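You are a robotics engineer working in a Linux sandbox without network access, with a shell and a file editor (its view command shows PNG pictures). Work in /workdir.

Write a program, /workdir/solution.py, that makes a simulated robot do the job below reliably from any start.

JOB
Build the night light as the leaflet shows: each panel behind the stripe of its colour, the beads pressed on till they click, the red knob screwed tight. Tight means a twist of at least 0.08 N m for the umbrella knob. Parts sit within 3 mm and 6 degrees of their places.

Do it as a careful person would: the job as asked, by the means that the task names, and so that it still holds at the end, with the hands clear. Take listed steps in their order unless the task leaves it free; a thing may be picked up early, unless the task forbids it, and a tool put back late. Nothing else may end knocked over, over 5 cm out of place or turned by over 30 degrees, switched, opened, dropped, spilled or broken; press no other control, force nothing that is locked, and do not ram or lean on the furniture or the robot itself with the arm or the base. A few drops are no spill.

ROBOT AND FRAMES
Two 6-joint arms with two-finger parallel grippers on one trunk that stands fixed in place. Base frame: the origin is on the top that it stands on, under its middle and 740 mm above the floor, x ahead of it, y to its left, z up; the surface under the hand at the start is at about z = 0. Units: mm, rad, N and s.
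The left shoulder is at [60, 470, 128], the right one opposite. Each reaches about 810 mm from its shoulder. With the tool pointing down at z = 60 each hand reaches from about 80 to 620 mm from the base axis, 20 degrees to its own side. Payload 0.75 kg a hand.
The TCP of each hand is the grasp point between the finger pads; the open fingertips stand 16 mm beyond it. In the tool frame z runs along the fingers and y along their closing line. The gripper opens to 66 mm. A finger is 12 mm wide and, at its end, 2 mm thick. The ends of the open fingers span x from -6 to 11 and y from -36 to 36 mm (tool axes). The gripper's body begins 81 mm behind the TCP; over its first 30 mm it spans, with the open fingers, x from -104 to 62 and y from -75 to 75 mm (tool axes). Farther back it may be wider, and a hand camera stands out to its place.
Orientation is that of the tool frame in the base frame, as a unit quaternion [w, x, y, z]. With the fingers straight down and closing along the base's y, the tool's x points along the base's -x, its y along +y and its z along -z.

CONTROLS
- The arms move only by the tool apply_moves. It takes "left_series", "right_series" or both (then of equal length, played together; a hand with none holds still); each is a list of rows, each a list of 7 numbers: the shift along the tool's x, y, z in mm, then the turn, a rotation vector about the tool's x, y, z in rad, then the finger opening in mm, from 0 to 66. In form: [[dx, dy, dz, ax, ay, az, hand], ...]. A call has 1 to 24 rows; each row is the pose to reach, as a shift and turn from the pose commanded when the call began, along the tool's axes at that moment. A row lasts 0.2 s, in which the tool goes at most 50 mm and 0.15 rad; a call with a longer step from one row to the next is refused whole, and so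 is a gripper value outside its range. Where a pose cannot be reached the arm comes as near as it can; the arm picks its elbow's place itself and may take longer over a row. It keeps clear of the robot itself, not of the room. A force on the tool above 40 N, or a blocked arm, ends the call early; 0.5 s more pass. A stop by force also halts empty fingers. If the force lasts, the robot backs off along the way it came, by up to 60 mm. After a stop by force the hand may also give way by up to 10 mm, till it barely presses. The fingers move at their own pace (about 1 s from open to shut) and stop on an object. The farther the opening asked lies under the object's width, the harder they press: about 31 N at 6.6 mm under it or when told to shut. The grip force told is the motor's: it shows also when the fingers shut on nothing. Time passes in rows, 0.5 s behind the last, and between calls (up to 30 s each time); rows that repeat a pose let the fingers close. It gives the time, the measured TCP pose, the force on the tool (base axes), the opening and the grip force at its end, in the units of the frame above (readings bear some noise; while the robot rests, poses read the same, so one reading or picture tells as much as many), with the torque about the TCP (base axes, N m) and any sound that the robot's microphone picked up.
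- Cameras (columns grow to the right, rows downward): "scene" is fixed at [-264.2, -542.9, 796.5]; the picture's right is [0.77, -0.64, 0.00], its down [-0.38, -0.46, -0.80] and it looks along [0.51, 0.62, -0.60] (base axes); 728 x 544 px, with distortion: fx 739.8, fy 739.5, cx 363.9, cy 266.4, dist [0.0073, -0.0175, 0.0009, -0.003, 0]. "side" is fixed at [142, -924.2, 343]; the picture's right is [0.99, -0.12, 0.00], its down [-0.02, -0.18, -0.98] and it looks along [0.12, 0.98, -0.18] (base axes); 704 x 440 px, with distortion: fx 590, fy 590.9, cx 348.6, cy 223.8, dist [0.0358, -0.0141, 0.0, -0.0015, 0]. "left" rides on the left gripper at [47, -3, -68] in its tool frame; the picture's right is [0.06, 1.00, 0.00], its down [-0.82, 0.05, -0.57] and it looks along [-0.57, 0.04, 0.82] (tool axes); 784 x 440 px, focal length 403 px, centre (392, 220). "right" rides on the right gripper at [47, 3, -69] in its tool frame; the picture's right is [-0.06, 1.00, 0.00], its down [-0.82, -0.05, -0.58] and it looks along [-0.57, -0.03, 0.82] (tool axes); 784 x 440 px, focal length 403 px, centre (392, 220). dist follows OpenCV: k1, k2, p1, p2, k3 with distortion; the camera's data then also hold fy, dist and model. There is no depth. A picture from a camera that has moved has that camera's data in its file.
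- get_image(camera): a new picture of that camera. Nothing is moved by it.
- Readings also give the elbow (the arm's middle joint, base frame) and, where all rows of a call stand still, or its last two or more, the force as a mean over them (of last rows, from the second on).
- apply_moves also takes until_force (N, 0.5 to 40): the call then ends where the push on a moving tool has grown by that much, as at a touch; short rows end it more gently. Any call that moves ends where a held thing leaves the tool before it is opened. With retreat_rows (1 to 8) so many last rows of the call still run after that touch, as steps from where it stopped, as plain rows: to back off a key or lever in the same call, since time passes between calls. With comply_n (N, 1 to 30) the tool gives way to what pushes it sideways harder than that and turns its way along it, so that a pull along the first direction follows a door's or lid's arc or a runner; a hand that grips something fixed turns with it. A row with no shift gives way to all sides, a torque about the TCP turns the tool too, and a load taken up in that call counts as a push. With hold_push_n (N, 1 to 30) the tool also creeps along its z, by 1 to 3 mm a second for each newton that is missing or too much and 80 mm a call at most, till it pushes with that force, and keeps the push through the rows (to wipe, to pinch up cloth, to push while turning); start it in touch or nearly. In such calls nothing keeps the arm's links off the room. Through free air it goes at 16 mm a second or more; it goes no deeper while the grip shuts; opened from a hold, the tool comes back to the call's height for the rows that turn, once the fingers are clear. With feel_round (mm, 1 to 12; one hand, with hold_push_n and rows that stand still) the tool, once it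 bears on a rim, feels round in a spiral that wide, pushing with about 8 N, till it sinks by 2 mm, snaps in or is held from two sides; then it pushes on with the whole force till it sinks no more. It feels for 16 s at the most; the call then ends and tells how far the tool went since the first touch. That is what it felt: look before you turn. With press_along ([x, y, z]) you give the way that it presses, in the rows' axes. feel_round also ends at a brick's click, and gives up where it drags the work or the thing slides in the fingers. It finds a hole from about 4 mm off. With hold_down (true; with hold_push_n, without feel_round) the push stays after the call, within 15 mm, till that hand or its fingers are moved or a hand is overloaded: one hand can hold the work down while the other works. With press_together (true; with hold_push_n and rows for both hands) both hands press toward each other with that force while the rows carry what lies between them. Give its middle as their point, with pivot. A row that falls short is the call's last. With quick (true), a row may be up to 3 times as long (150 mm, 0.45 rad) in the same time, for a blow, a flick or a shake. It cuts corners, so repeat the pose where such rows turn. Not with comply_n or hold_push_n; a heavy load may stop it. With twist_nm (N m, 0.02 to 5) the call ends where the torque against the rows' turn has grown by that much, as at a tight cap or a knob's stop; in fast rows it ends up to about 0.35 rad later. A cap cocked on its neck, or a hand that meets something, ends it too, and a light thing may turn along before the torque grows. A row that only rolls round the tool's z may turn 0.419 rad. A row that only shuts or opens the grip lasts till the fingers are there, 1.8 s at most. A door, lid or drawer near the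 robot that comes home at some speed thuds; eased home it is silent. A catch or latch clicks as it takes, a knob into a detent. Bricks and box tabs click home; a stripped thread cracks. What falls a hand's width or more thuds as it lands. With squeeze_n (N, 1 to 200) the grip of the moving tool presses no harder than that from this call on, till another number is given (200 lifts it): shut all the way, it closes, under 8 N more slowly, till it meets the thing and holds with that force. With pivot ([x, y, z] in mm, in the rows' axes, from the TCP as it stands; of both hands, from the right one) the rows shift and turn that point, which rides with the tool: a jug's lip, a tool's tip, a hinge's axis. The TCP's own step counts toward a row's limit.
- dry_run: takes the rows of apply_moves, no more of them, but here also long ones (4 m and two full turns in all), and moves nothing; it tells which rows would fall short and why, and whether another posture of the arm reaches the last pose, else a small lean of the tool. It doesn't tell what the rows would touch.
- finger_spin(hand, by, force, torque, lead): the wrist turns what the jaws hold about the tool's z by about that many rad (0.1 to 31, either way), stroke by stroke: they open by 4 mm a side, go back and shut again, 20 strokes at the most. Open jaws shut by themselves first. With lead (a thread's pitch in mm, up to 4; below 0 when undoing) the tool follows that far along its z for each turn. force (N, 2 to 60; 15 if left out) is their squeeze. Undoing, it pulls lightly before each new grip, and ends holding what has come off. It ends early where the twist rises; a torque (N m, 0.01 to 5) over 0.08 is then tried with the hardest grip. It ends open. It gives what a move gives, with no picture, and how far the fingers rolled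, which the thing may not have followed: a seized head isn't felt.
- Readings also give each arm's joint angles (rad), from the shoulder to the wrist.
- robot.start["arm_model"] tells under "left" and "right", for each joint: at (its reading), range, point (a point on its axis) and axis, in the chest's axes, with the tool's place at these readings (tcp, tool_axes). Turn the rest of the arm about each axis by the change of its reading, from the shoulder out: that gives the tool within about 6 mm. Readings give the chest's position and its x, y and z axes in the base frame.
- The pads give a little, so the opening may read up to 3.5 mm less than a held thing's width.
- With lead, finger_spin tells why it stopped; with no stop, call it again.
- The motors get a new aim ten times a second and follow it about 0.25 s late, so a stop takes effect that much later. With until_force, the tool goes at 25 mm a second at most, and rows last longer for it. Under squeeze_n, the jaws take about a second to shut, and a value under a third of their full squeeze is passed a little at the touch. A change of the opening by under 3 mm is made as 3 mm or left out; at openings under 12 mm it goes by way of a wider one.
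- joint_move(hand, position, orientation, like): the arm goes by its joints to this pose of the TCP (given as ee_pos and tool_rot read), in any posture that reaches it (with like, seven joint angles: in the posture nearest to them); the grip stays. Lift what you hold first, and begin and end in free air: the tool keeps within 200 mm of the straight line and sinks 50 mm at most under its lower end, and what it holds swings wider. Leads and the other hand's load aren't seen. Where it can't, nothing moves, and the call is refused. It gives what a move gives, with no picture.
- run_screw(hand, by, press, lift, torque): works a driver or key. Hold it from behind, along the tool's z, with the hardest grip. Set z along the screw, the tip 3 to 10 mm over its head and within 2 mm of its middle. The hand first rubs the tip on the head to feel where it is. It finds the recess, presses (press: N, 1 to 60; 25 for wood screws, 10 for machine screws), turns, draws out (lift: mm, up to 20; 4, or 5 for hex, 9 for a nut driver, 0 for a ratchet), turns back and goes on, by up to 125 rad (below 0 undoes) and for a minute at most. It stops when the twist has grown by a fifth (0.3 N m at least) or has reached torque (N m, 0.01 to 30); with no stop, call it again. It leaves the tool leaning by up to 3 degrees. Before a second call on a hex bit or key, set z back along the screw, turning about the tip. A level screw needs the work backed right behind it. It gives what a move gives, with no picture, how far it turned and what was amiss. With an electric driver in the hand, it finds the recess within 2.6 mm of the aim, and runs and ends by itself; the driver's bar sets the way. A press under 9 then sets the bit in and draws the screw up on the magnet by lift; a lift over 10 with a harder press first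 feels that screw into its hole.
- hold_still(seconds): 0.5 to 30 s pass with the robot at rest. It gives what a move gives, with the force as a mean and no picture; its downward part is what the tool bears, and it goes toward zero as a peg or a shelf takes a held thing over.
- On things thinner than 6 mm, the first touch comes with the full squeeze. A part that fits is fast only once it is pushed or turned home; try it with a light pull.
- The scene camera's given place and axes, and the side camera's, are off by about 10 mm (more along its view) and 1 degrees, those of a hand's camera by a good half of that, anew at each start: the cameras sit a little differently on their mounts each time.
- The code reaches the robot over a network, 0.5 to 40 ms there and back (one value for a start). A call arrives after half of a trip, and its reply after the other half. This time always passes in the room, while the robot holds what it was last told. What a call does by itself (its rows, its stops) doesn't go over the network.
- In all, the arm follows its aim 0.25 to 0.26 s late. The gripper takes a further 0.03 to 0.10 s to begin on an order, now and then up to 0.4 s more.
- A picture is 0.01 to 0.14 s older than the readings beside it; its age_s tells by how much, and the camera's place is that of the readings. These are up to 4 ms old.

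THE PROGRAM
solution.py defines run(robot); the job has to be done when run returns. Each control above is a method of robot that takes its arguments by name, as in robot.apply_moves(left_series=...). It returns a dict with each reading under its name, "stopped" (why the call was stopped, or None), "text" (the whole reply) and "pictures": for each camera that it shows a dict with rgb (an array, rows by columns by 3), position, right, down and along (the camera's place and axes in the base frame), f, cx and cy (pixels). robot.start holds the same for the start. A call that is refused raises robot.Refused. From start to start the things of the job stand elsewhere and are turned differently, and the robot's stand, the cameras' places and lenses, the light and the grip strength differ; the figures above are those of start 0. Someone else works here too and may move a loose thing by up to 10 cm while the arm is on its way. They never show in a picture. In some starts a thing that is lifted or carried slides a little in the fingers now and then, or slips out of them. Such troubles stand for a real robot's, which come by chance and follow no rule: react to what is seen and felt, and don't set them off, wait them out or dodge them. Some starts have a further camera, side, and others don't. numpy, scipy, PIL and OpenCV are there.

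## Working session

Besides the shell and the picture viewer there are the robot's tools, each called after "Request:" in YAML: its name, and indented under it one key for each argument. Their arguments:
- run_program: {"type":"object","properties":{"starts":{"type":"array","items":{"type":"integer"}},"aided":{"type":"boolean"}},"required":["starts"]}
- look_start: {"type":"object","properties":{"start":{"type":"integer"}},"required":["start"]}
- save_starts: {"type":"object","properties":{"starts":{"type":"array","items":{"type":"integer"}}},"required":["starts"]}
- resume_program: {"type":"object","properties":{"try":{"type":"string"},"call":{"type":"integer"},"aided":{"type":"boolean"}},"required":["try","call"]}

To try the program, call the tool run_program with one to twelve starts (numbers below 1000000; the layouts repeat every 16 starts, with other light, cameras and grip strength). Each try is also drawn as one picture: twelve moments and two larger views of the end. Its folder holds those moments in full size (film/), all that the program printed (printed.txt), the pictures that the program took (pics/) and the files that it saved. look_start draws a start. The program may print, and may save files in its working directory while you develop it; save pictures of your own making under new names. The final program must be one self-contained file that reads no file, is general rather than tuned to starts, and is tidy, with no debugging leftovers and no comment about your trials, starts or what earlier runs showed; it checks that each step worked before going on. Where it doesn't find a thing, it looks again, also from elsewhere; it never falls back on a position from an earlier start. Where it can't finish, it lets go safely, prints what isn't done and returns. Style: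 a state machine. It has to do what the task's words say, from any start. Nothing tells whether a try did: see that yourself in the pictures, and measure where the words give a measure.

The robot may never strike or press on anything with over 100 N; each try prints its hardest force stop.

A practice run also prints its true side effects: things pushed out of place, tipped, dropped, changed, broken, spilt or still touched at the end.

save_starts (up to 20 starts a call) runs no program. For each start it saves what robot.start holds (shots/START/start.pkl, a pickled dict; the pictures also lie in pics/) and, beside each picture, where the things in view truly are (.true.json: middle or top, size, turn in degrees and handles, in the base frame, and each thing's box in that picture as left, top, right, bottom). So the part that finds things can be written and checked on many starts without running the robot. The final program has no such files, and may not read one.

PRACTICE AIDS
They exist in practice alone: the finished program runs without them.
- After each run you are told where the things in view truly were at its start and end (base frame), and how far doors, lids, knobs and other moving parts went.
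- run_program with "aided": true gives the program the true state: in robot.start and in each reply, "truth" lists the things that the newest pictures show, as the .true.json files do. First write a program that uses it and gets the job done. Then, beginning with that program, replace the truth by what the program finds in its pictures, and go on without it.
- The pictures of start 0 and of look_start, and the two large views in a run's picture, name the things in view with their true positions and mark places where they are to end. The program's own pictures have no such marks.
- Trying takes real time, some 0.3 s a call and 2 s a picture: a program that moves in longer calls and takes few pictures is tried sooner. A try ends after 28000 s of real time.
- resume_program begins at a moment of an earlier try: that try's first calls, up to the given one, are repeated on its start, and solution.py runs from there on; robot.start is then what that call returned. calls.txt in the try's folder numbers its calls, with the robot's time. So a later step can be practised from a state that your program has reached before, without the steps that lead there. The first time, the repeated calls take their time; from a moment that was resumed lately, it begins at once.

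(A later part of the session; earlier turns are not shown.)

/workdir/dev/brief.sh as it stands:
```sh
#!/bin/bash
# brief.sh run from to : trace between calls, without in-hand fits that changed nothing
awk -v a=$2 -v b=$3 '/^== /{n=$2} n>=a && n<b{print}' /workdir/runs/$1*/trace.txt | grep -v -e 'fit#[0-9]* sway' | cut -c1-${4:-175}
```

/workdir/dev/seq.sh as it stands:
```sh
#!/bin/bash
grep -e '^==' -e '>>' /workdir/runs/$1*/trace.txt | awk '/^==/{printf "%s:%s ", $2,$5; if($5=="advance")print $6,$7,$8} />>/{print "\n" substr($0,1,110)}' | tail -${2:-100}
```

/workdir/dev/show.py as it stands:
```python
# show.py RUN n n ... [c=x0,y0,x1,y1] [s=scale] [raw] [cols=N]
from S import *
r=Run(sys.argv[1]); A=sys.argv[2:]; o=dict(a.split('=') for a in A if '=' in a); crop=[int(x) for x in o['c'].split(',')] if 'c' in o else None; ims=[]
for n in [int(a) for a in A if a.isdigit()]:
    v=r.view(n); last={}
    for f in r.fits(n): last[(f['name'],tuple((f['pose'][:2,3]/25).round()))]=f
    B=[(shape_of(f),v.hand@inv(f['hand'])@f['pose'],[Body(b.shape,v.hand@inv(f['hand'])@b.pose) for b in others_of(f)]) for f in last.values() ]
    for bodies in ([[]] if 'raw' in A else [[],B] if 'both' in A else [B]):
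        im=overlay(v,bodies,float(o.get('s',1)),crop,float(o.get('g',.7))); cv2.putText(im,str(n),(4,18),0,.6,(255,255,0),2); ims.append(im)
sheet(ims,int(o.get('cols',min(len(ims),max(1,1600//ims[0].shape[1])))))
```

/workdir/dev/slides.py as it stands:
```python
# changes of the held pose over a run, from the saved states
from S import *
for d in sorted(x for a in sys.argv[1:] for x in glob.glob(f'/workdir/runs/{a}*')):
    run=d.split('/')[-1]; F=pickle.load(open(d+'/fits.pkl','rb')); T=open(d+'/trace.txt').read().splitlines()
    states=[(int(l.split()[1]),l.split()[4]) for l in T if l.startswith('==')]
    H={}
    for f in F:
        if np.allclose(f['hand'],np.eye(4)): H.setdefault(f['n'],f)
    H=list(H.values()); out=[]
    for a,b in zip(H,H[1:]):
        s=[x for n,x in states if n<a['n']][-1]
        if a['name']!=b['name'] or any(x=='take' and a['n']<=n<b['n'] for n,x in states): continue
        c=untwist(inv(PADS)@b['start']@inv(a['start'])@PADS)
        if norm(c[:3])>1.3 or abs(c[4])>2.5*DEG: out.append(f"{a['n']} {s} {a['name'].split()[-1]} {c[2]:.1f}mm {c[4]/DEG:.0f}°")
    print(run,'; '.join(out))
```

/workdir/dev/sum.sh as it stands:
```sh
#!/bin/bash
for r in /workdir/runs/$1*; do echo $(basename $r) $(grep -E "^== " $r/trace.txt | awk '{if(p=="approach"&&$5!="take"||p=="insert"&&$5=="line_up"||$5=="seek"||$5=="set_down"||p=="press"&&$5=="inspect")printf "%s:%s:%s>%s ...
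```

Request:
run_program:
  starts: [61,62,63,64,65,66,67,68,69,70,71,72]

```text
start 61: the program ran to its end; ended at 868 s after 558 calls; force stops 0; side effects: none; picture: runs/025_start61/film.png
truly, at the start (base frame, mm): battery light middle [118.0, 90.0, 21.0], turned -102.0 degrees; corner post middle [222.0, 315.0, 64.0], turned -90.0 degrees; corner post middle [274.0, 315.0, 64.0], turned -90.0 degrees; corner post middle [326.0, 315.0, 64.0], turned -90.0 degrees; corner post middle [378.0, 315.0, 64.0], turned -90.0 degrees; side panel middle [321.0, 410.0, 48.0], turned -90.0 degrees; side panel middle [237.0, 410.0, 48.0], turned -90.0 degrees; side panel middle [363.0, 410.0, 48.0], turned -90.0 degrees; side panel middle [279.0, 410.0, 48.0], turned -90.0 degrees; roof plate middle [334.0, 5.0, 15.0], turned -107.0 degrees; cap bead middle [110.0, 261.0, 9.0], turned 42.0 degrees; cap bead middle [180.0, 282.0, 9.0], turned 27.0 degrees; cap bead middle [156.0, 209.0, 9.0], turned -70.0 degrees; cap bead middle [195.0, 229.0, 9.0], turned -119.0 degrees; umbrella knob middle [199.0, 49.0, 18.0], turned -153.0 degrees; paint case middle [310.0, -445.0, 26.0], turned -90.0 degrees
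truly, at the end (base frame, mm): battery light middle [299.0, 185.0, 26.0], turned -71.0 degrees; corner post middle [343.0, 226.0, 66.0], turned -91.0 degrees; corner post middle [259.0, 228.0, 66.0], turned -90.0 degrees; corner post middle [257.0, 144.0, 66.0], turned 178.0 degrees; corner post middle [341.0, 142.0, 66.0], turned -91.0 degrees; side panel middle [302.0, 227.0, 63.0], turned 179.0 degrees; side panel middle [300.0, 143.0, 63.0], turned -2.0 degrees; side panel middle [258.0, 186.0, 63.0], turned -92.0 degrees; roof plate middle [300.0, 185.0, 123.0], turned -91.0 degrees; cap bead middle [343.0, 226.0, 123.0], turned 80.0 degrees; cap bead middle [257.0, 144.0, 123.0], turned 101.0 degrees; cap bead middle [259.0, 228.0, 123.0], turned -40.0 degrees; cap bead middle [341.0, 142.0, 123.0], turned -120.0 degrees; umbrella knob middle [300.0, 185.0, 147.0], turned -137.0 degrees; paint case middle [310.0, -445.0, 26.0], turned -90.0 degrees; night light base middle [300.0, 185.0, 9.0], turned -91.0 degrees
bead, line_up: the part has shifted in the fingers
The night light is built.
left 0 calls 558 sim 868.0 real 1292

start 62: the program ran to its end; ended at 748 s after 628 calls; force stops 0; side effects: none; picture: runs/025_start62/film.png
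truly, at the start (base frame, mm): battery light middle [164.0, 52.0, 21.0], turned 84.0 degrees; corner post middle [222.0, 315.0, 64.0], turned -90.0 degrees; corner post middle [274.0, 315.0, 64.0], turned -90.0 degrees; corner post middle [326.0, 315.0, 64.0], turned -90.0 degrees; corner post middle [378.0, 315.0, 64.0], turned -90.0 degrees; side panel middle [321.0, 410.0, 48.0], turned -90.0 degrees; side panel middle [237.0, 410.0, 48.0], turned -90.0 degrees; side panel middle [363.0, 410.0, 48.0], turned -90.0 degrees; side panel middle [279.0, 410.0, 48.0], turned -90.0 degrees; roof plate middle [337.0, -57.0, 15.0], turned -115.0 degrees; cap bead middle [133.0, 271.0, 9.0], turned -143.0 degrees; cap bead middle [178.0, 335.0, 9.0], turned -163.0 degrees; cap bead middle [189.0, 254.0, 9.0], turned -42.0 degrees; cap bead middle [263.0, 66.0, 9.0], turned -108.0 degrees; umbrella knob middle [101.0, 82.0, 18.0], turned 8.0 degrees; paint case middle [310.0, -445.0, 26.0], turned -90.0 degrees
truly, at the end (base frame, mm): battery light middle [300.0, 186.0, 26.0], turned 113.0 degrees; corner post middle [342.0, 231.0, 66.0], turned -90.0 degrees; corner post middle [257.0, 231.0, 66.0], turned -90.0 degrees; corner post middle [259.0, 139.0, 66.0], turned -90.0 degrees; corner post middle [344.0, 141.0, 66.0], turned -90.0 degrees; side panel middle [342.0, 186.0, 63.0], turned 91.0 degrees; side panel middle [299.0, 231.0, 63.0], turned 0.0 degrees; side panel middle [301.0, 140.0, 63.0], turned 1.0 degrees; side panel middle [259.0, 189.0, 66.0], turned -88.0 degrees; roof plate middle [306.0, 178.0, 141.0], turned -88.0 degrees; cap bead middle [133.0, 271.0, 9.0], turned -143.0 degrees; cap bead middle [178.0, 335.0, 9.0], turned -163.0 degrees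; cap bead middle [189.0, 254.0, 9.0], turned -42.0 degrees; cap bead middle [263.0, 66.0, 9.0], turned -108.0 degrees; umbrella knob middle [101.0, 82.0, 18.0], turned 8.0 degrees; paint case middle [310.0, -445.0, 26.0], turned -90.0 degrees
roof, insert: the part does not go in
roof, insert: the part does not go in
roof, line_up: the part has shifted in the fingers
roof, insert: the part has shifted in the fingers
roof, bring: the part has shifted in the fingers
roof, insert: the part has shifted in the fingers
roof, insert: the part has shifted in the fingers
roof, insert: the part is not in the fingers
roof, seek: the part is nowhere to be seen
Not done: roof, bead, bead, bead, bead, knob
left 6 calls 628 sim 747.7 real 1222

start 63: the program ran to its end; ended at 833 s after 630 calls; force stops 0; side effects: none; picture: runs/025_start63/film.png
truly, at the start (base frame, mm): battery light middle [131.0, 175.0, 21.0], turned -53.0 degrees; corner post middle [222.0, 315.0, 64.0], turned -90.0 degrees; corner post middle [274.0, 315.0, 64.0], turned -90.0 degrees; corner post middle [326.0, 315.0, 64.0], turned -90.0 degrees; corner post middle [378.0, 315.0, 64.0], turned -90.0 degrees; side panel middle [321.0, 410.0, 48.0], turned -90.0 degrees; side panel middle [237.0, 410.0, 48.0], turned -90.0 degrees; side panel middle [363.0, 410.0, 48.0], turned -90.0 degrees; side panel middle [279.0, 410.0, 48.0], turned -90.0 degrees; roof plate middle [365.0, -27.0, 15.0], turned 67.0 degrees; cap bead middle [158.0, 304.0, 9.0], turned -77.0 degrees; cap bead middle [186.0, 249.0, 9.0], turned -109.0 degrees; cap bead middle [202.0, 165.0, 9.0], turned -96.0 degrees; cap bead middle [263.0, 81.0, 9.0], turned 7.0 degrees; umbrella knob middle [193.0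, 65.0, 18.0], turned 151.0 degrees; paint case middle [310.0, -445.0, 26.0], turned -90.0 degrees
truly, at the end (base frame, mm): battery light middle [300.0, 185.0, 26.0], turned -25.0 degrees; corner post middle [342.0, 227.0, 66.0], turned -90.0 degrees; corner post middle [258.0, 228.0, 66.0], turned -91.0 degrees; corner post middle [257.0, 144.0, 66.0], turned -90.0 degrees; corner post middle [341.0, 143.0, 66.0], turned -90.0 degrees; side panel middle [300.0, 227.0, 63.0], turned -1.0 degrees; side panel middle [298.0, 143.0, 63.0], turned -1.0 degrees; side panel middle [258.0, 187.0, 63.0], turned -91.0 degrees; roof plate middle [300.0, 186.0, 123.0], turned 89.0 degrees; cap bead middle [342.0, 227.0, 123.0], turned -63.0 degrees; cap bead middle [258.0, 228.0, 123.0], turned -110.0 degrees; cap bead middle [341.0, 143.0, 123.0], turned -98.0 degrees; cap bead middle [257.0, 144.0, 123.0], turned 22.0 degrees; umbrella knob middle [300.0, 186.0, 147.0], turned 179.0 degrees; paint case middle [310.0, -445.0, 26.0], turned -90.0 degrees; leaflet middle [619.0, -465.0, 133.0], turned -90.0 degrees
blue panel, insert: the part has shifted in the fingers
The night light is built.
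left 0 calls 630 sim 832.7 real 1327

start 64: the program ran to its end; ended at 748 s after 532 calls; force stops 0; side effects: none; picture: runs/025_start64/film.png
truly, at the start (base frame, mm): battery light middle [147.0, 48.0, 21.0], turned -29.0 degrees; corner post middle [222.0, 315.0, 64.0], turned -90.0 degrees; corner post middle [274.0, 315.0, 64.0], turned -90.0 degrees; corner post middle [326.0, 315.0, 64.0], turned -90.0 degrees; corner post middle [378.0, 315.0, 64.0], turned -90.0 degrees; side panel middle [321.0, 410.0, 48.0], turned -90.0 degrees; side panel middle [237.0, 410.0, 48.0], turned -90.0 degrees; side panel middle [363.0, 410.0, 48.0], turned -90.0 degrees; side panel middle [279.0, 410.0, 48.0], turned -90.0 degrees; roof plate middle [434.0, -50.0, 15.0], turned 43.0 degrees; cap bead middle [99.0, 237.0, 9.0], turned -3.0 degrees; cap bead middle [157.0, 247.0, 9.0], turned -117.0 degrees; cap bead middle [152.0, 171.0, 9.0], turned -55.0 degrees; cap bead middle [269.0, 21.0, 9.0], turned -111.0 degrees; umbrella knob middle [258.0, -86.0, 18.0], turned -98.0 degrees; paint case middle [310.0, -445.0, 26.0], turned -90.0 degrees
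truly, at the end (base frame, mm): battery light middle [300.0, 185.0, 26.0], turned -3.0 degrees; corner post middle [343.0, 226.0, 66.0], turned -91.0 degrees; corner post middle [259.0, 228.0, 66.0], turned -91.0 degrees; corner post middle [257.0, 144.0, 66.0], turned -91.0 degrees; corner post middle [341.0, 142.0, 66.0], turned -91.0 degrees; side panel middle [342.0, 184.0, 63.0], turned 88.0 degrees; side panel middle [301.0, 227.0, 63.0], turned -2.0 degrees; side panel middle [298.0, 143.0, 63.0], turned -2.0 degrees; side panel middle [258.0, 186.0, 63.0], turned -92.0 degrees; roof plate middle [300.0, 184.0, 123.0], turned 89.0 degrees; cap bead middle [259.0, 228.0, 123.0], turned 26.0 degrees; cap bead middle [341.0, 142.0, 123.0], turned -28.0 degrees; cap bead middle [257.0, 144.0, 123.0], turned -40.0 degrees; cap bead middle [343.0, 226.0, 123.0], turned -97.0 degrees; umbrella knob middle [300.0, 184.0, 147.0], turned -77.0 degrees; paint case middle [310.0, -445.0, 26.0], turned -90.0 degrees
The night light is built.
left 0 calls 532 sim 747.7 real 1134

start 65: the program ran to its end; ended at 783 s after 548 calls; force stops 0; side effects: none; picture: runs/025_start65/film.png
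truly, at the start (base frame, mm): battery light middle [105.0, 133.0, 21.0], turned 27.0 degrees; corner post middle [222.0, 315.0, 64.0], turned -90.0 degrees; corner post middle [274.0, 315.0, 64.0], turned -90.0 degrees; corner post middle [326.0, 315.0, 64.0], turned -90.0 degrees; corner post middle [378.0, 315.0, 64.0], turned -90.0 degrees; side panel middle [321.0, 410.0, 48.0], turned -90.0 degrees; side panel middle [237.0, 410.0, 48.0], turned -90.0 degrees; side panel middle [363.0, 410.0, 48.0], turned -90.0 degrees; side panel middle [279.0, 410.0, 48.0], turned -90.0 degrees; roof plate middle [386.0, -17.0, 15.0], turned 90.0 degrees; cap bead middle [155.0, 296.0, 9.0], turned -121.0 degrees; cap bead middle [178.0, 250.0, 9.0], turned 36.0 degrees; cap bead middle [182.0, 87.0, 9.0], turned -100.0 degrees; cap bead middle [165.0, 202.0, 9.0], turned 27.0 degrees; umbrella knob middle [161.0, -38.0, 18.0], turned -102.0 degrees; paint case middle [310.0, -445.0, 26.0], turned -90.0 degrees
truly, at the end (base frame, mm): battery light middle [300.0, 185.0, 26.0], turned 70.0 degrees; corner post middle [343.0, 226.0, 66.0], turned -91.0 degrees; corner post middle [259.0, 228.0, 66.0], turned -91.0 degrees; corner post middle [257.0, 144.0, 66.0], turned -91.0 degrees; corner post middle [341.0, 142.0, 66.0], turned -91.0 degrees; side panel middle [342.0, 184.0, 63.0], turned -92.0 degrees; side panel middle [300.0, 227.0, 63.0], turned 178.0 degrees; side panel middle [298.0, 143.0, 63.0], turned -2.0 degrees; side panel middle [258.0, 186.0, 63.0], turned -92.0 degrees; roof plate middle [300.0, 185.0, 123.0], turned 88.0 degrees; cap bead middle [343.0, 226.0, 123.0], turned -92.0 degrees; cap bead middle [341.0, 142.0, 123.0], turned 169.0 degrees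; cap bead middle [259.0, 228.0, 123.0], turned -71.0 degrees; cap bead middle [257.0, 144.0, 123.0], turned 51.0 degrees; umbrella knob middle [300.0, 185.0, 147.0], turned -62.0 degrees; paint case middle [310.0, -445.0, 26.0], turned -90.0 degrees
yellow panel, line_up: the part has shifted in the fingers
The night light is built.
left 0 calls 548 sim 782.8 real 1206

start 66: the program ran to its end; ended at 894 s after 575 calls; force stops 0; side effects: none; picture: runs/025_start66/film.png
truly, at the start (base frame, mm): battery light middle [209.0, 111.0, 21.0], turned 148.0 degrees; corner post middle [222.0, 365.0, 64.0], turned -90.0 degrees; corner post middle [274.0, 365.0, 64.0], turned -90.0 degrees; corner post middle [326.0, 365.0, 64.0], turned -90.0 degrees; corner post middle [378.0, 365.0, 64.0], turned -90.0 degrees; side panel middle [321.0, 460.0, 48.0], turned -90.0 degrees; side panel middle [237.0, 460.0, 48.0], turned -90.0 degrees; side panel middle [363.0, 460.0, 48.0], turned -90.0 degrees; side panel middle [279.0, 460.0, 48.0], turned -90.0 degrees; roof plate middle [350.0, 13.0, 15.0], turned 24.0 degrees; cap bead middle [127.0, 343.0, 9.0], turned 121.0 degrees; cap bead middle [196.0, 266.0, 9.0], turned -102.0 degrees; cap bead middle [145.0, 197.0, 9.0], turned -96.0 degrees; cap bead middle [140.0, 259.0, 9.0], turned 72.0 degrees; umbrella knob middle [136.0, 40.0, 18.0], turned -103.0 degrees; paint case middle [310.0, -395.0, 26.0], turned -90.0 degrees
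truly, at the end (base frame, mm): battery light middle [299.0, 235.0, 26.0], turned 177.0 degrees; corner post middle [343.0, 276.0, 66.0], turned -90.0 degrees; corner post middle [259.0, 278.0, 66.0], turned -91.0 degrees; corner post middle [257.0, 194.0, 66.0], turned -91.0 degrees; corner post middle [341.0, 192.0, 66.0], turned -90.0 degrees; side panel middle [342.0, 234.0, 63.0], turned 88.0 degrees; side panel middle [301.0, 277.0, 63.0], turned 178.0 degrees; side panel middle [298.0, 193.0, 63.0], turned 178.0 degrees; side panel middle [258.0, 236.0, 63.0], turned -92.0 degrees; roof plate middle [299.0, 235.0, 123.0], turned -1.0 degrees; cap bead middle [257.0, 194.0, 123.0], turned 135.0 degrees; cap bead middle [341.0, 192.0, 123.0], turned -117.0 degrees; cap bead middle [343.0, 276.0, 123.0], turned -50.0 degrees; cap bead middle [259.0, 278.0, 123.0], turned 101.0 degrees; umbrella knob middle [299.0, 235.0, 147.0], turned -121.0 degrees; paint case middle [310.0, -395.0, 26.0], turned -90.0 degrees
bead, insert: the part has shifted in the fingers
The night light is built.
left 0 calls 575 sim 893.8 real 1245

start 67: the program ran to its end; ended at 1019 s after 576 calls; force stops 0; side effects: none; picture: runs/025_start67/film.png
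truly, at the start (base frame, mm): battery light middle [137.0, 156.0, 21.0], turned -86.0 degrees; corner post middle [222.0, 315.0, 64.0], turned -90.0 degrees; corner post middle [274.0, 315.0, 64.0], turned -90.0 degrees; corner post middle [326.0, 315.0, 64.0], turned -90.0 degrees; corner post middle [378.0, 315.0, 64.0], turned -90.0 degrees; side panel middle [321.0, 410.0, 48.0], turned -90.0 degrees; side panel middle [237.0, 410.0, 48.0], turned -90.0 degrees; side panel middle [363.0, 410.0, 48.0], turned -90.0 degrees; side panel middle [279.0, 410.0, 48.0], turned -90.0 degrees; roof plate middle [360.0, -39.0, 15.0], turned -38.0 degrees; cap bead middle [138.0, 293.0, 9.0], turned 159.0 degrees; cap bead middle [176.0, 253.0, 9.0], turned -82.0 degrees; cap bead middle [183.0, 148.0, 9.0], turned -63.0 degrees; cap bead middle [184.0, 105.0, 9.0], turned -95.0 degrees; umbrella knob middle [223.0, 37.0, 18.0], turned -109.0 degrees; paint case middle [310.0, -445.0, 26.0], turned -90.0 degrees
truly, at the end (base frame, mm): battery light middle [300.0, 185.0, 26.0], turned -57.0 degrees; corner post middle [343.0, 226.0, 66.0], turned -91.0 degrees; corner post middle [259.0, 228.0, 66.0], turned -91.0 degrees; corner post middle [257.0, 144.0, 66.0], turned -91.0 degrees; corner post middle [341.0, 142.0, 66.0], turned -91.0 degrees; side panel middle [342.0, 183.0, 63.0], turned 88.0 degrees; side panel middle [301.0, 227.0, 63.0], turned 178.0 degrees; side panel middle [299.0, 143.0, 63.0], turned -2.0 degrees; side panel middle [258.0, 185.0, 63.0], turned -92.0 degrees; roof plate middle [300.0, 185.0, 123.0], turned -1.0 degrees; cap bead middle [343.0, 226.0, 123.0], turned -171.0 degrees; cap bead middle [257.0, 144.0, 123.0], turned -8.0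 degrees; cap bead middle [341.0, 142.0, 123.0], turned -4.0 degrees; cap bead middle [259.0, 228.0, 123.0], turned -36.0 degrees; umbrella knob middle [300.0, 185.0, 147.0], turned -92.0 degrees; paint case middle [310.0, -445.0, 26.0], turned -90.0 degrees
pink panel, insert: the part has shifted in the fingers
The night light is built.
left 0 calls 576 sim 1019.4 real 1343

start 68: the program ran to its end; ended at 830 s after 551 calls; force stops 0; side effects: none; picture: runs/025_start68/film.png
truly, at the start (base frame, mm): battery light middle [107.0, 82.0, 21.0], turned -42.0 degrees; corner post middle [222.0, 315.0, 64.0], turned -90.0 degrees; corner post middle [274.0, 315.0, 64.0], turned -90.0 degrees; corner post middle [326.0, 315.0, 64.0], turned -90.0 degrees; corner post middle [378.0, 315.0, 64.0], turned -90.0 degrees; side panel middle [321.0, 410.0, 48.0], turned -90.0 degrees; side panel middle [237.0, 410.0, 48.0], turned -90.0 degrees; side panel middle [363.0, 410.0, 48.0], turned -90.0 degrees; side panel middle [279.0, 410.0, 48.0], turned -90.0 degrees; roof plate middle [355.0, -53.0, 15.0], turned -103.0 degrees; cap bead middle [162.0, 251.0, 9.0], turned -113.0 degrees; cap bead middle [152.0, 144.0, 9.0], turned 88.0 degrees; cap bead middle [293.0, 78.0, 9.0], turned -87.0 degrees; cap bead middle [177.0, 61.0, 9.0], turned -84.0 degrees; umbrella knob middle [208.0, 6.0, 18.0], turned -100.0 degrees; paint case middle [310.0, -445.0, 26.0], turned -90.0 degrees
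truly, at the end (base frame, mm): battery light middle [300.0, 186.0, 26.0], turned -59.0 degrees; corner post middle [343.0, 226.0, 66.0], turned -91.0 degrees; corner post middle [259.0, 228.0, 66.0], turned -91.0 degrees; corner post middle [257.0, 144.0, 66.0], turned -91.0 degrees; corner post middle [341.0, 142.0, 66.0], turned -91.0 degrees; side panel middle [342.0, 183.0, 63.0], turned 88.0 degrees; side panel middle [302.0, 227.0, 63.0], turned -2.0 degrees; side panel middle [299.0, 143.0, 63.0], turned -2.0 degrees; side panel middle [258.0, 186.0, 63.0], turned -92.0 degrees; roof plate middle [300.0, 185.0, 123.0], turned -91.0 degrees; cap bead middle [257.0, 144.0, 123.0], turned -40.0 degrees; cap bead middle [259.0, 228.0, 123.0], turned 117.0 degrees; cap bead middle [341.0, 142.0, 123.0], turned -87.0 degrees; cap bead middle [343.0, 226.0, 123.0], turned -56.0 degrees; umbrella knob middle [300.0, 185.0, 147.0], turned -76.0 degrees; paint case middle [310.0, -445.0, 26.0], turned -90.0 degrees
The night light is built.
left 0 calls 551 sim 829.7 real 1222

start 69: the program ran to its end; ended at 420 s after 350 calls; force stops 0; side effects: none; picture: runs/025_start69/film.png
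truly, at the start (base frame, mm): battery light middle [142.0, 75.0, 21.0], turned -85.0 degrees; corner post middle [222.0, 315.0, 64.0], turned -90.0 degrees; corner post middle [274.0, 315.0, 64.0], turned -90.0 degrees; corner post middle [326.0, 315.0, 64.0], turned -90.0 degrees; corner post middle [378.0, 315.0, 64.0], turned -90.0 degrees; side panel middle [321.0, 410.0, 48.0], turned -90.0 degrees; side panel middle [237.0, 410.0, 48.0], turned -90.0 degrees; side panel middle [363.0, 410.0, 48.0], turned -90.0 degrees; side panel middle [279.0, 410.0, 48.0], turned -90.0 degrees; roof plate middle [476.0, -53.0, 15.0], turned -103.0 degrees; cap bead middle [138.0, 249.0, 9.0], turned -83.0 degrees; cap bead middle [177.0, 236.0, 9.0], turned -61.0 degrees; cap bead middle [148.0, 165.0, 9.0], turned 156.0 degrees; cap bead middle [268.0, 71.0, 9.0], turned -82.0 degrees; umbrella knob middle [225.0, -12.0, 18.0], turned 126.0 degrees; paint case middle [310.0, -445.0, 26.0], turned -90.0 degrees
truly, at the end (base frame, mm): battery light middle [300.0, 185.0, 26.0], turned -54.0 degrees; corner post middle [341.0, 228.0, 66.0], turned -89.0 degrees; corner post middle [257.0, 228.0, 66.0], turned -90.0 degrees; corner post middle [257.0, 144.0, 66.0], turned -90.0 degrees; corner post middle [341.0, 144.0, 66.0], turned -89.0 degrees; side panel middle [341.0, 187.0, 63.0], turned 90.0 degrees; side panel middle [299.0, 228.0, 63.0], turned -1.0 degrees; side panel middle [299.0, 143.0, 63.0], turned -1.0 degrees; side panel middle [257.0, 187.0, 63.0], turned -90.0 degrees; roof plate middle [552.0, -83.0, 15.0], turned -101.0 degrees; cap bead middle [138.0, 249.0, 9.0], turned -83.0 degrees; cap bead middle [177.0, 236.0, 9.0], turned -61.0 degrees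; cap bead middle [148.0, 165.0, 9.0], turned 156.0 degrees; cap bead middle [268.0, 71.0, 9.0], turned -82.0 degrees; umbrella knob middle [225.0, -12.0, 18.0], turned 126.0 degrees; paint case middle [310.0, -445.0, 26.0], turned -90.0 degrees
roof, choose: the part cannot be reached
roof, choose: the part cannot be reached
roof, choose: the part cannot be reached
roof, choose: the part cannot be reached
roof, choose: the part cannot be reached
roof, choose: the part cannot be reached
roof, choose: the part cannot be reached
roof, choose: the part cannot be reached
roof, choose: the part cannot be reached
roof, choose: the part cannot be reached
Not done: roof, bead, bead, bead, bead, knob
left 6 calls 350 sim 420.2 real 724

start 70: the program ran to its end; ended at 840 s after 560 calls; force stops 0; side effects: none; picture: runs/025_start70/film.png
truly, at the start (base frame, mm): battery light middle [135.0, 112.0, 21.0], turned -79.0 degrees; corner post middle [222.0, 315.0, 64.0], turned -90.0 degrees; corner post middle [274.0, 315.0, 64.0], turned -90.0 degrees; corner post middle [326.0, 315.0, 64.0], turned -90.0 degrees; corner post middle [378.0, 315.0, 64.0], turned -90.0 degrees; side panel middle [321.0, 410.0, 48.0], turned -90.0 degrees; side panel middle [237.0, 410.0, 48.0], turned -90.0 degrees; side panel middle [363.0, 410.0, 48.0], turned -90.0 degrees; side panel middle [279.0, 410.0, 48.0], turned -90.0 degrees; roof plate middle [313.0, -85.0, 15.0], turned -80.0 degrees; cap bead middle [139.0, 195.0, 9.0], turned 108.0 degrees; cap bead middle [157.0, 231.0, 9.0], turned 12.0 degrees; cap bead middle [294.0, 48.0, 9.0], turned -105.0 degrees; cap bead middle [205.0, 39.0, 9.0], turned -70.0 degrees; umbrella knob middle [144.0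, 32.0, 18.0], turned 157.0 degrees; paint case middle [310.0, -445.0, 26.0], turned -90.0 degrees
truly, at the end (base frame, mm): battery light middle [300.0, 185.0, 26.0], turned -49.0 degrees; corner post middle [343.0, 226.0, 66.0], turned -91.0 degrees; corner post middle [259.0, 228.0, 66.0], turned -91.0 degrees; corner post middle [257.0, 144.0, 66.0], turned -91.0 degrees; corner post middle [341.0, 142.0, 66.0], turned -91.0 degrees; side panel middle [342.0, 184.0, 63.0], turned 89.0 degrees; side panel middle [302.0, 227.0, 63.0], turned -2.0 degrees; side panel middle [300.0, 143.0, 63.0], turned 178.0 degrees; side panel middle [258.0, 185.0, 63.0], turned -92.0 degrees; roof plate middle [300.0, 185.0, 123.0], turned -91.0 degrees; cap bead middle [343.0, 226.0, 123.0], turned 135.0 degrees; cap bead middle [342.0, 142.0, 123.0], turned 86.0 degrees; cap bead middle [257.0, 144.0, 123.0], turned -105.0 degrees; cap bead middle [259.0, 228.0, 123.0], turned -41.0 degrees; umbrella knob middle [300.0, 185.0, 147.0], turned -168.0 degrees; paint case middle [310.0, -445.0, 26.0], turned -90.0 degrees
The night light is built.
left 0 calls 560 sim 840.1 real 1234

start 71: the program ran to its end; ended at 769 s after 552 calls; force stops 0; side effects: none; picture: runs/025_start71/film.png
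truly, at the start (base frame, mm): battery light middle [125.0, 131.0, 21.0], turned -89.0 degrees; corner post middle [222.0, 315.0, 64.0], turned -90.0 degrees; corner post middle [274.0, 315.0, 64.0], turned -90.0 degrees; corner post middle [326.0, 315.0, 64.0], turned -90.0 degrees; corner post middle [378.0, 315.0, 64.0], turned -90.0 degrees; side panel middle [321.0, 410.0, 48.0], turned -90.0 degrees; side panel middle [237.0, 410.0, 48.0], turned -90.0 degrees; side panel middle [363.0, 410.0, 48.0], turned -90.0 degrees; side panel middle [279.0, 410.0, 48.0], turned -90.0 degrees; roof plate middle [446.0, -35.0, 15.0], turned -154.0 degrees; cap bead middle [188.0, 392.0, 9.0], turned 152.0 degrees; cap bead middle [149.0, 198.0, 9.0], turned -128.0 degrees; cap bead middle [159.0, 254.0, 9.0], turned -93.0 degrees; cap bead middle [268.0, 15.0, 9.0], turned -110.0 degrees; umbrella knob middle [130.0, 54.0, 18.0], turned -81.0 degrees; night light base middle [300.0, 185.0, 9.0], turned -90.0 degrees
truly, at the end (base frame, mm): battery light middle [300.0, 186.0, 26.0], turned -59.0 degrees; corner post middle [343.0, 226.0, 66.0], turned -91.0 degrees; corner post middle [259.0, 228.0, 66.0], turned -91.0 degrees; corner post middle [257.0, 144.0, 66.0], turned -90.0 degrees; corner post middle [341.0, 142.0, 66.0], turned -90.0 degrees; side panel middle [342.0, 184.0, 63.0], turned 88.0 degrees; side panel middle [300.0, 227.0, 63.0], turned 178.0 degrees; side panel middle [299.0, 143.0, 63.0], turned -2.0 degrees; side panel middle [258.0, 186.0, 63.0], turned -92.0 degrees; roof plate middle [299.0, 186.0, 123.0], turned 179.0 degrees; cap bead middle [259.0, 228.0, 123.0], turned 136.0 degrees; cap bead middle [257.0, 144.0, 123.0], turned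 -113.0 degrees; cap bead middle [341.0, 142.0, 123.0], turned -3.0 degrees; cap bead middle [343.0, 226.0, 123.0], turned -81.0 degrees; umbrella knob middle [299.0, 186.0, 147.0], turned -62.0 degrees; paint case middle [310.0, -445.0, 26.0], turned -90.0 degrees
The night light is built.
left 0 calls 552 sim 768.9 real 1182

start 72: the program ran to its end; ended at 756 s after 507 calls; force stops 0; side effects: none; picture: runs/025_start72/film.png
truly, at the start (base frame, mm): battery light middle [153.0, 63.0, 21.0], turned -114.0 degrees; corner post middle [222.0, 315.0, 64.0], turned -90.0 degrees; corner post middle [274.0, 315.0, 64.0], turned -90.0 degrees; corner post middle [326.0, 315.0, 64.0], turned -90.0 degrees; corner post middle [378.0, 315.0, 64.0], turned -90.0 degrees; side panel middle [321.0, 410.0, 48.0], turned -90.0 degrees; side panel middle [237.0, 410.0, 48.0], turned -90.0 degrees; side panel middle [363.0, 410.0, 48.0], turned -90.0 degrees; side panel middle [279.0, 410.0, 48.0], turned -90.0 degrees; roof plate middle [470.0, -54.0, 15.0], turned -176.0 degrees; cap bead middle [86.0, 279.0, 9.0], turned 115.0 degrees; cap bead middle [162.0, 242.0, 9.0], turned -73.0 degrees; cap bead middle [162.0, 176.0, 9.0], turned -123.0 degrees; cap bead middle [263.0, 10.0, 9.0], turned 86.0 degrees; umbrella knob middle [217.0, -48.0, 18.0], turned -70.0 degrees; paint case middle [310.0, -445.0, 26.0], turned -90.0 degrees
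truly, at the end (base frame, mm): battery light middle [300.0, 185.0, 26.0], turned -85.0 degrees; corner post middle [343.0, 226.0, 66.0], turned -91.0 degrees; corner post middle [259.0, 228.0, 66.0], turned -91.0 degrees; corner post middle [257.0, 144.0, 66.0], turned -91.0 degrees; corner post middle [341.0, 142.0, 66.0], turned -91.0 degrees; side panel middle [342.0, 184.0, 63.0], turned 88.0 degrees; side panel middle [300.0, 227.0, 63.0], turned -2.0 degrees; side panel middle [299.0, 143.0, 63.0], turned -2.0 degrees; side panel middle [258.0, 187.0, 63.0], turned -92.0 degrees; roof plate middle [300.0, 186.0, 123.0], turned 179.0 degrees; cap bead middle [259.0, 228.0, 123.0], turned 144.0 degrees; cap bead middle [341.0, 142.0, 123.0], turned 16.0 degrees; cap bead middle [257.0, 144.0, 123.0], turned -48.0 degrees; cap bead middle [343.0, 226.0, 123.0], turned 115.0 degrees; umbrella knob middle [300.0, 186.0, 147.0], turned -46.0 degrees; paint case middle [310.0, -445.0, 26.0], turned -90.0 degrees
The night light is built.
left 0 calls 507 sim 756.5 real 1139
```

```bash
cd /workdir; dev/sum.sh 025; cd dev; python3 slides.py 025; cd ..; dev/seq.sh 025_start62 | sed -n 6,10p | cut -c1-260
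```

```text
025_start61 170:blue:choose>seek 366:bead:insert>line_up spins 4
025_start62 335:roof:insert>line_up 343:roof:insert>line_up 351:roof:insert>line_up 359:roof:insert>line_up 389:roof:insert>line_up 403:roof:insert>line_up 411:roof:insert>line_up 428:roof:insert>line_up 472:roof:insert>line_up 498:roof:insert>line_up 583:roof:choose>seek spins
025_start63 95:post:insert>line_up 582:knob:bring>set_down spins 3
025_start64 487:knob:bring>set_down spins 3
025_start65 433:bead:approach>choose spins 3
025_start66 207:green:approach>choose 207:green:choose>seek spins 5
025_start67 spins 6
025_start68 spins 4
025_start69 310:roof:approach>choose 310:roof:choose>seek 314:roof:choose>seek 318:roof:choose>seek 322:roof:choose>seek 326:roof:choose>seek 330:roof:choose>seek 334:roof:choose>seek 338:roof:choose>seek 342:roof:choose>seek 346:roof:choose>seek spins
025_start70 262:yellow:insert>line_up 281:yellow:insert>line_up spins 4
025_start71 523:knob:insert>line_up spins 3
025_start72 spins 3
025_start61 328 bring roof 3.8mm -0°; 369 line_up bead 1.3mm -20°
025_start62 467 insert roof -0.3mm -3°; 469 insert roof -0.4mm -4°; 475 line_up roof -0.6mm -7°; 509 insert roof 2.9mm -7°; 512 recover roof 1.2mm -1°; 530 bring roof 6.0mm -0°; 537 insert roof -0.7mm -6°; 557 insert roof -0.1mm -5°; 559 insert roof 0.6mm -6°
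025_start63 94 insert post -0.6mm 3°; 247 insert panel -1.7mm -7°; 250 recover panel -2.1mm -1°; 253 bring panel 3.5mm 0°
025_start64 
025_start65 222 bring panel 1.8mm 3°; 249 take panel 2.2mm -3°; 257 line_up panel -3.1mm 16°; 298 bring panel 1.4mm 3°
025_start66 100 take post 1.9mm -1°; 493 insert bead -0.3mm 7°
025_start67 318 insert panel -0.5mm 6°; 321 recover panel 3.6mm -3°; 336 line_up panel 1.8mm -1°; 338 insert panel 1.1mm -1°; 395 bring bead 1.4mm -1°
025_start68 235 take panel 2.4mm -3°; 309 take panel 1.9mm -3°
025_start69 290 bring panel 1.3mm 2°
025_start70 297 insert panel 4.0mm -2°
025_start71 522 insert knob -0.4mm -4°; 531 insert knob -0.2mm 3°
025_start72 127 bring post 2.1mm -0°; 215 bring panel 1.5mm 3°
169:choose 169:approach 172:take 180:bring 184:line_up 193:insert 206:inspect 207:advance blue panel 0
207:choose 207:approach 210:take 218:bring 221:line_up 224:insert 237:inspect 238:advance green panel 1
238:choose 238:approach 241:take 249:bring 252:line_up 261:insert 276:inspect 277:advance yellow panel 2
277:choose 277:approach 280:take 288:bring 291:line_up 294:insert 309:inspect 310:advance pink panel 3
310:choose 310:approach 313:take 321:bring 327:line_up 330:insert 335:line_up 338:insert 343:line_up 346:insert 351:line_up 354:insert 359:line_up 362:insert 
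```

```bash
cd /workdir && dev/brief.sh 025_start62 249 311 | awk '/locate_held/{split($1,a,"#"); if(a[2]==last)next; last=a[2]} {print}' | cut -c1-165; cd dev; python3 show.py 025_start62 260 263 267 275 277 310 both s=1 cols=2
```

```text
== 249 t=291 real=527 bring yellow panel 2
  move#250 travel x13 to [264.4 193.9 217.4] err [ 1.54  0.48  0.05  0.09  0.27 -0.27] F [ 0.6 -1.4  2.4] gap 2.8 off [  1.11   0.61 121.03]
    fit#252 locate_held yellow panel v1 s0.98 n160 [-0.03  0.02  0.03  0.06 -0.01  0.09]
    fit#252 review other v1 s0.85 n448 [ 0.38  0.95  0.37  0.2  -0.27  0.19]
== 252 t=296 real=534 line_up yellow panel 2
  move#253 line_up x4 to [264.  194.1 194.6] err [-0.2  -0.13 -0.57  0.08  0.02 -0.31] F [ 0.8 -0.6  2.6] gap 2.8 off [-0.3  -0.01 97.41]
  move#254 line_up x2 to [264.  194.1 189.1] err [ 0.99  0.35 -0.25 -0.08  0.01  0.05] F [0.2 0.4 2.2] gap 2.8 off [ 0.98  0.25 92.27]
    fit#255 locate_held yellow panel v1 s0.99 n145 [ 0.01  0.01  0.05 -0.02  0.03 -0.01]
    fit#255 review other v1 s0.87 n446 [ 0.26  0.27 -0.22  0.17 -0.18 -0.01]
  move#256 line_up x1 to [263.8 193.8 194.1] err [-0.29 -0.25 -0.1   0.11  0.18  0.11] F [ 1.3 -1.  -3. ] gap 2.8 off [-0.51 -0.1  97.87]
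  move#257 line_up x2 to [263.8 193.8 188.6] err [ 0.43 -0.56  1.64 -0.13 -0.23  0.14] F [ 1.2 -1.8  2.3] gap 2.8 off [ 0.78 -0.74 94.17]
    fit#258 locate_held yellow panel v1 s0.98 n160 [-0.03 -0.    0.04  0.01 -0.02  0.02]
    fit#258 review other v1 s0.82 n465 [ 0.37  0.52  0.66  0.26 -0.22  0.05]
  move#259 line_up x1 to [264.1 194.2 195. ] err [-0.62 -0.22 -0.85  0.33  0.11  0.03] F [ 0.5 -1.4 -3.5] gap 2.8 off [-0.77  0.25 97.08]
  move#260 line_up x2 to [264.1 194.2 189.5] err [-0.57 -0.13  0.95 -0.15 -0.06 -0.01] F [ 2.7 -4.2  0.8] gap 2.8 off [-0.49 -0.34 93.48]
    fit#261 locate_held yellow panel v1 s0.97 n155 [-0.02 -0.    0.04  0.04 -0.01  0.01]
    fit#261 review other v1 s0.84 n466 [ 0.62  0.59  0.37  0.23 -0.22 -0.01]
== 261 t=302 real=549 insert yellow panel 2
  move#262 lower_to x2 to [264.1 194.3 182.7] err [ 0.79 -0.21 -0.31 -0.15 -0.19 -0.04] F [-0.6  0.2  2.5] gap 2.8 off [ 1.04 -0.43 85.73]
    fit#263 locate_held yellow panel v1 s0.97 n138 [-0.    0.    0.02 -0.1   0.02 -0.05]
    fit#263 review other v1 s0.84 n472 [-0.37  0.2   0.03  0.24  0.39 -0.25]
  move#264 lower_to x2 to [265.3 194.  176.9] err [ 0.56  0.51 -0.95 -0.05  0.09  0.3 ] F [-0.1 -0.3  2.6] gap 2.8 off [ 0.5   0.44 79.06]
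    fit#265 locate_held yellow panel v1 s0.97 n131 [-0.01 -0.    0.01  0.07  0.01  0.02]
    fit#265 review other v1 s0.84 n465 [-0.52  0.41 -0.26  0.13  0.46  0.01]
  move#266 lower_to x3 to [265.5 194.  166.6] err [ 0.13  0.7  -0.53 -0.03 -0.01  0.17] F [-0.1 -0.1  2.2] gap 2.8 off [ 0.18  0.66 69.48]
    fit#267 locate_held yellow panel v1 s0.98 n124 [-0.    0.    0.01  0.    0.   -0.  ]
    fit#267 review other v1 s0.74 n440 [-0.2   0.76 -0.41  0.02  0.63  0.24]
  move#268 lower_to x8 to [265.5 194.2 136.6] err [-0.38  0.3   0.01 -0.   -0.04 -0.2 ] F [ 0.7 -0.9  2.7] gap 2.8 off [-0.37  0.3  40.01]
    fit#269 locate_held yellow panel v1 s0.94 n106 [ 0.01  0.02  0.02  0.11  0.01 -0.01]
    fit#269 review other v1 s0.81 n410 [-0.66  0.25 -0.53 -0.11  0.69  0.16]
  move#270 lower_to x11 to [265.5 193.9  95.5] err [ 0.03  1.19  3.59 -0.1  -0.31  0.21] F [-2.5  3.6 14.1] gap 2.9 off [0.5  1.05 2.61]
    fit#271 locate_held yellow panel v1 s0.81 n64 [-0.02  0.08 -0.03  0.08 -0.02 -0.23]
    fit#271 review other v1 s0.34 n457 [-0.29  0.44  0.18  0.01  0.27 -0.11]
  move#272 lower_to7 x2 to [265.4 193.9  95.5] err [ 0.25  1.28  2.5  -0.05 -0.15  0.44] F [-2.   3.5 16.7] gap 2.8 off [0.56 1.22 1.51]
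    fit#273 locate_held yellow panel v1 s0.83 n64 [-0.01  0.06 -0.02  0.05 -0.02  0.07]
    fit#273 review other v1 s0.35 n454 [-0.42 -0.19 -0.05 -0.09  0.28 -0.25]
  move#274 let_go x1 to [266.  195.4  97.9] err [-0.31 -0.27 -0.3  -0.13  0.04  0.15] F [-1.3 -0.3  3.1] gap 2.9 off [0.5  0.98 1.16]
  move#276 let_go x3 to [265.9 195.6 130.7] err [ 0.34  0.02 -2.5  -0.04 -0.11 -0.02] F [ 0.4 -1.2 -3.7] gap 23.0
== 276 t=316 real=577 inspect yellow panel 2
    fit#277 review other v1 s0.37 n654 [ 0.42 -0.15  0.68 -0.23 -0.16  0.17]
    fit#277 locate_over yellow panel v1 s1.00 n60 [ 0.07 -0.52  0.2   0.06  0.01 -0.12]
    fit#277 locate_over yellow panel v1 s1.00 n64 [ 0.44  0.16  1.08 -0.14  0.59 -0.13]
== 277 t=316 real=579 advance yellow panel 2
== 277 t=316 real=579 choose pink panel 3
== 277 t=316 real=579 approach pink panel 3
  move#278 travel x13 to [372.  418.2 114.9] err [-0.41 -0.27 -0.4  -0.01  0.25  0.09] F [-0.2 -1.   2.8] gap 23.0
    fit#280 locate pink panel v1 s0.98 n136 [ 0.52  0.45 -0.34  0.14 -0.14  0.12]
== 280 t=321 real=583 take pink panel 3
  move#281 take x3 to [371.8 417.2  89.5] err [ 0.83  0.23 -0.18 -0.01  0.03 -0.04] F [ 1.4 -0.1  2.7] gap 23.0
    fit#282 refit pink panel v1 s0.96 n136 [ 0.13  0.16 -0.23 -0.04 -0.    0.01]
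  move#283 take x2 to [371.7 417.4  82.8] err [ 0.32  0.22 -0.15  0.03  0.02 -0.  ] F [-0.3  0.7  2.7] gap 23.0
    fit#284 refit pink panel v1 s0.94 n136 [ 0.17 -0.09 -0.05 -0.05 -0.01 -0.  ]
    fit#286 locate_held pink panel v1 s0.99 n136 [ 0.01  0.12  0.01 -0.23  0.01 -0.07]
  move#287 get_clear x2 to [371.7 417.7 104. ] err [ 0.74 -0.29 -0.41 -0.09  0.17 -0.26] F [ 0.6  0.2 -3.3] gap 2.8
    fit#288 locate_held pink panel v1 s0.95 n160 [ 0.05  0.   -0.01 -0.    0.03 -0.08]
== 288 t=326 real=590 bring pink panel 3
  move#289 travel x18 to [294.8 139.2 216.6] err [ 0.17  0.49 -2.15  0.04  0.15 -0.2 ] F [-0.2  0.7  1.3] gap 2.8 off [ -0.04   0.5  118.82]
    fit#291 locate_held pink panel v1 s0.99 n160 [ 0.05  0.01  0.06  0.28  0.01 -0.03]
    fit#291 review other v1 s0.57 n347 [0.03 0.26 0.14 0.06 0.07 0.01]
== 291 t=332 real=597 line_up pink panel 3
  move#292 line_up x4 to [294.5 138.5 194.2] err [-0.11 -0.33 -1.   -0.13  0.07  0.06] F [ 0.8 -0.7  2.9] gap 2.8 off [-0.2  -0.49 96.99]
  move#293 line_up x2 to [294.5 138.5 188.7] err [-0.18  0.05 -1.2  -0.12  0.06  0.1 ] F [ 1.6 -0.4  2.1] gap 2.8 off [-0.27 -0.1  91.29]
    fit#294 locate_held pink panel v1 s0.97 n145 [ 0.01  0.    0.02  0.04  0.02 -0.01]
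    fit#294 review other v1 s0.58 n383 [ 0.21  0.12  0.32 -0.07  0.05 -0.  ]
== 294 t=335 real=601 insert pink panel 3
  move#295 lower_to x2 to [294.1 138.8 182.5] err [ 0.55  0.43  0.38 -0.04 -0.15  0.02] F [ 0.5 -0.6  2. ] gap 2.8 off [ 0.75  0.37 86.41]
    fit#296 locate_held pink panel v1 s0.97 n140 [ 0.    0.    0.01 -0.    0.   -0.01]
    fit#296 review other v1 s0.53 n368 [ 1.05  0.98  0.73  0.51 -0.58  0.05]
  move#297 lower_to x2 to [294.1 138.8 176.5] err [ 0.36 -0.29  0.16 -0.04 -0.15 -0.05] F [ 0.7 -0.7  2.1] gap 2.8 off [ 0.56 -0.36 80.19]
    fit#298 locate_held pink panel v1 s0.96 n136 [-0.   -0.    0.01 -0.01 -0.   -0.01]
    fit#298 review other v1 s0.54 n366 [ 0.48  0.55  0.7   0.39 -0.31 -0.04]
  move#299 lower_to x3 to [294.1 138.8 166.5] err [-0.27  0.57 -0.86 -0.03 -0.15 -0.08] F [-0.4 -1.5  1.6] gap 2.8 off [-0.06  0.51 69.18]
    fit#300 locate_held pink panel v1 s0.98 n127 [-0.    0.    0.01  0.01  0.   -0.02]
    fit#300 review other v1 s0.49 n381 [-2.44  0.48  0.5   0.26  1.07  0.34]
  move#301 lower_to x8 to [294.1 138.8 136.5] err [ 0.12  0.42  0.29 -0.02 -0.18 -0.12] F [ 0.3 -0.5  1.5] gap 2.8 off [ 0.37  0.37 40.33]
    fit#302 locate_held pink panel v1 s0.95 n109 [-0.01 -0.01 -0.    0.03  0.01  0.03]
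    fit#302 review other v1 s0.50 n375 [-0.62  0.09  0.18  0.    0.14  0.34]
  move#303 lower_to x11 to [294.1 138.8  95.5] err [ 0.86 -1.    3.06 -0.35 -0.22  0.19] F [-0.4  0.2  5.9] gap 2.8 off [ 1.17 -1.44  2.11]
    fit#304 locate_held pink panel v1 s0.80 n66 [-0.01 -0.11 -0.02 -0.08 -0.02 -0.14]
    fit#304 review other v1 s0.30 n446 [ 0.07  0.01  0.14 -0.03  0.07 -0.1 ]
  move#305 lower_to7 x1 to [294.1 139.   95.5] err [ 0.28 -0.82  0.85 -0.15 -0.13  0.22] F [1.4 0.2 9.9] gap 2.8 off [ 0.46 -0.98 -0.13]
    fit#306 locate_held pink panel v1 s0.88 n43 [ 0.    0.05  0.    0.04  0.   -0.04]
    fit#306 review other v1 s0.38 n425 [-0.27 -0.46 -0.4  -0.15  0.31 -0.28]
  move#307 let_go x1 to [294.9 138.2  96.6] err [-0.66 -0.11 -0.39  0.05 -0.03 -0.02] F [ 1.1 -0.5 -3.2] gap 2.8 off [ 0.35 -0.96 -0.23]
  move#309 let_go x3 to [294.1 138.4 129.3] err [-0.14 -0.22  0.57  0.08 -0.06 -0.08] F [-0.2 -1.1 -3.6] gap 22.8
== 309 t=348 real=623 inspect pink panel 3
    fit#310 review other v1 s0.32 n570 [ 0.42 -0.3  -1.01 -0.15  0.04 -0.44]
    fit#310 locate_over pink panel v1 s0.69 n78 [ 0.46 -1.22 -0.36 -0.1   0.04  0.06]
    fit#310 locate_over pink panel v1 s0.65 n110 [-0.27  0.78  0.14  0.35  0.25 -0.06]
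== 310 t=348 real=624 advance pink panel 3
== 310 t=348 real=624 choose roof 0
== 310 t=348 real=628 approach roof 0
  move#311 travel x13 to [338.1 -56.2  63.7] err [-0.63 -1.35 -1.34 -0.08 -0.05  0.29] F [-5.1  9.8 -2.1] gap 42.8
    fit#313 locate roof v1 s0.92 n266 [-0.5   0.31  0.07  0.11 -0.   -0.01]Traceback (most recent call last):
  File "/workdir/dev/show.py", line 5, in <module>
    v=r.view(n); last={}
  File "/workdir/dev/S.py", line 59, in view
    F=s.fits(n); p=pic_of(s.R[n-s.n0][2])
                   ~~~~~~^^^^^^^^^^^^^^^^
  File "/workdir/dev/S.py", line 50, in pic_of
    p=list(r['pictures'].values())[0]
      ~~~~~~~~~~~~~~~~~~~~~~~~~~~~^^^
IndexError: list index out of range
```

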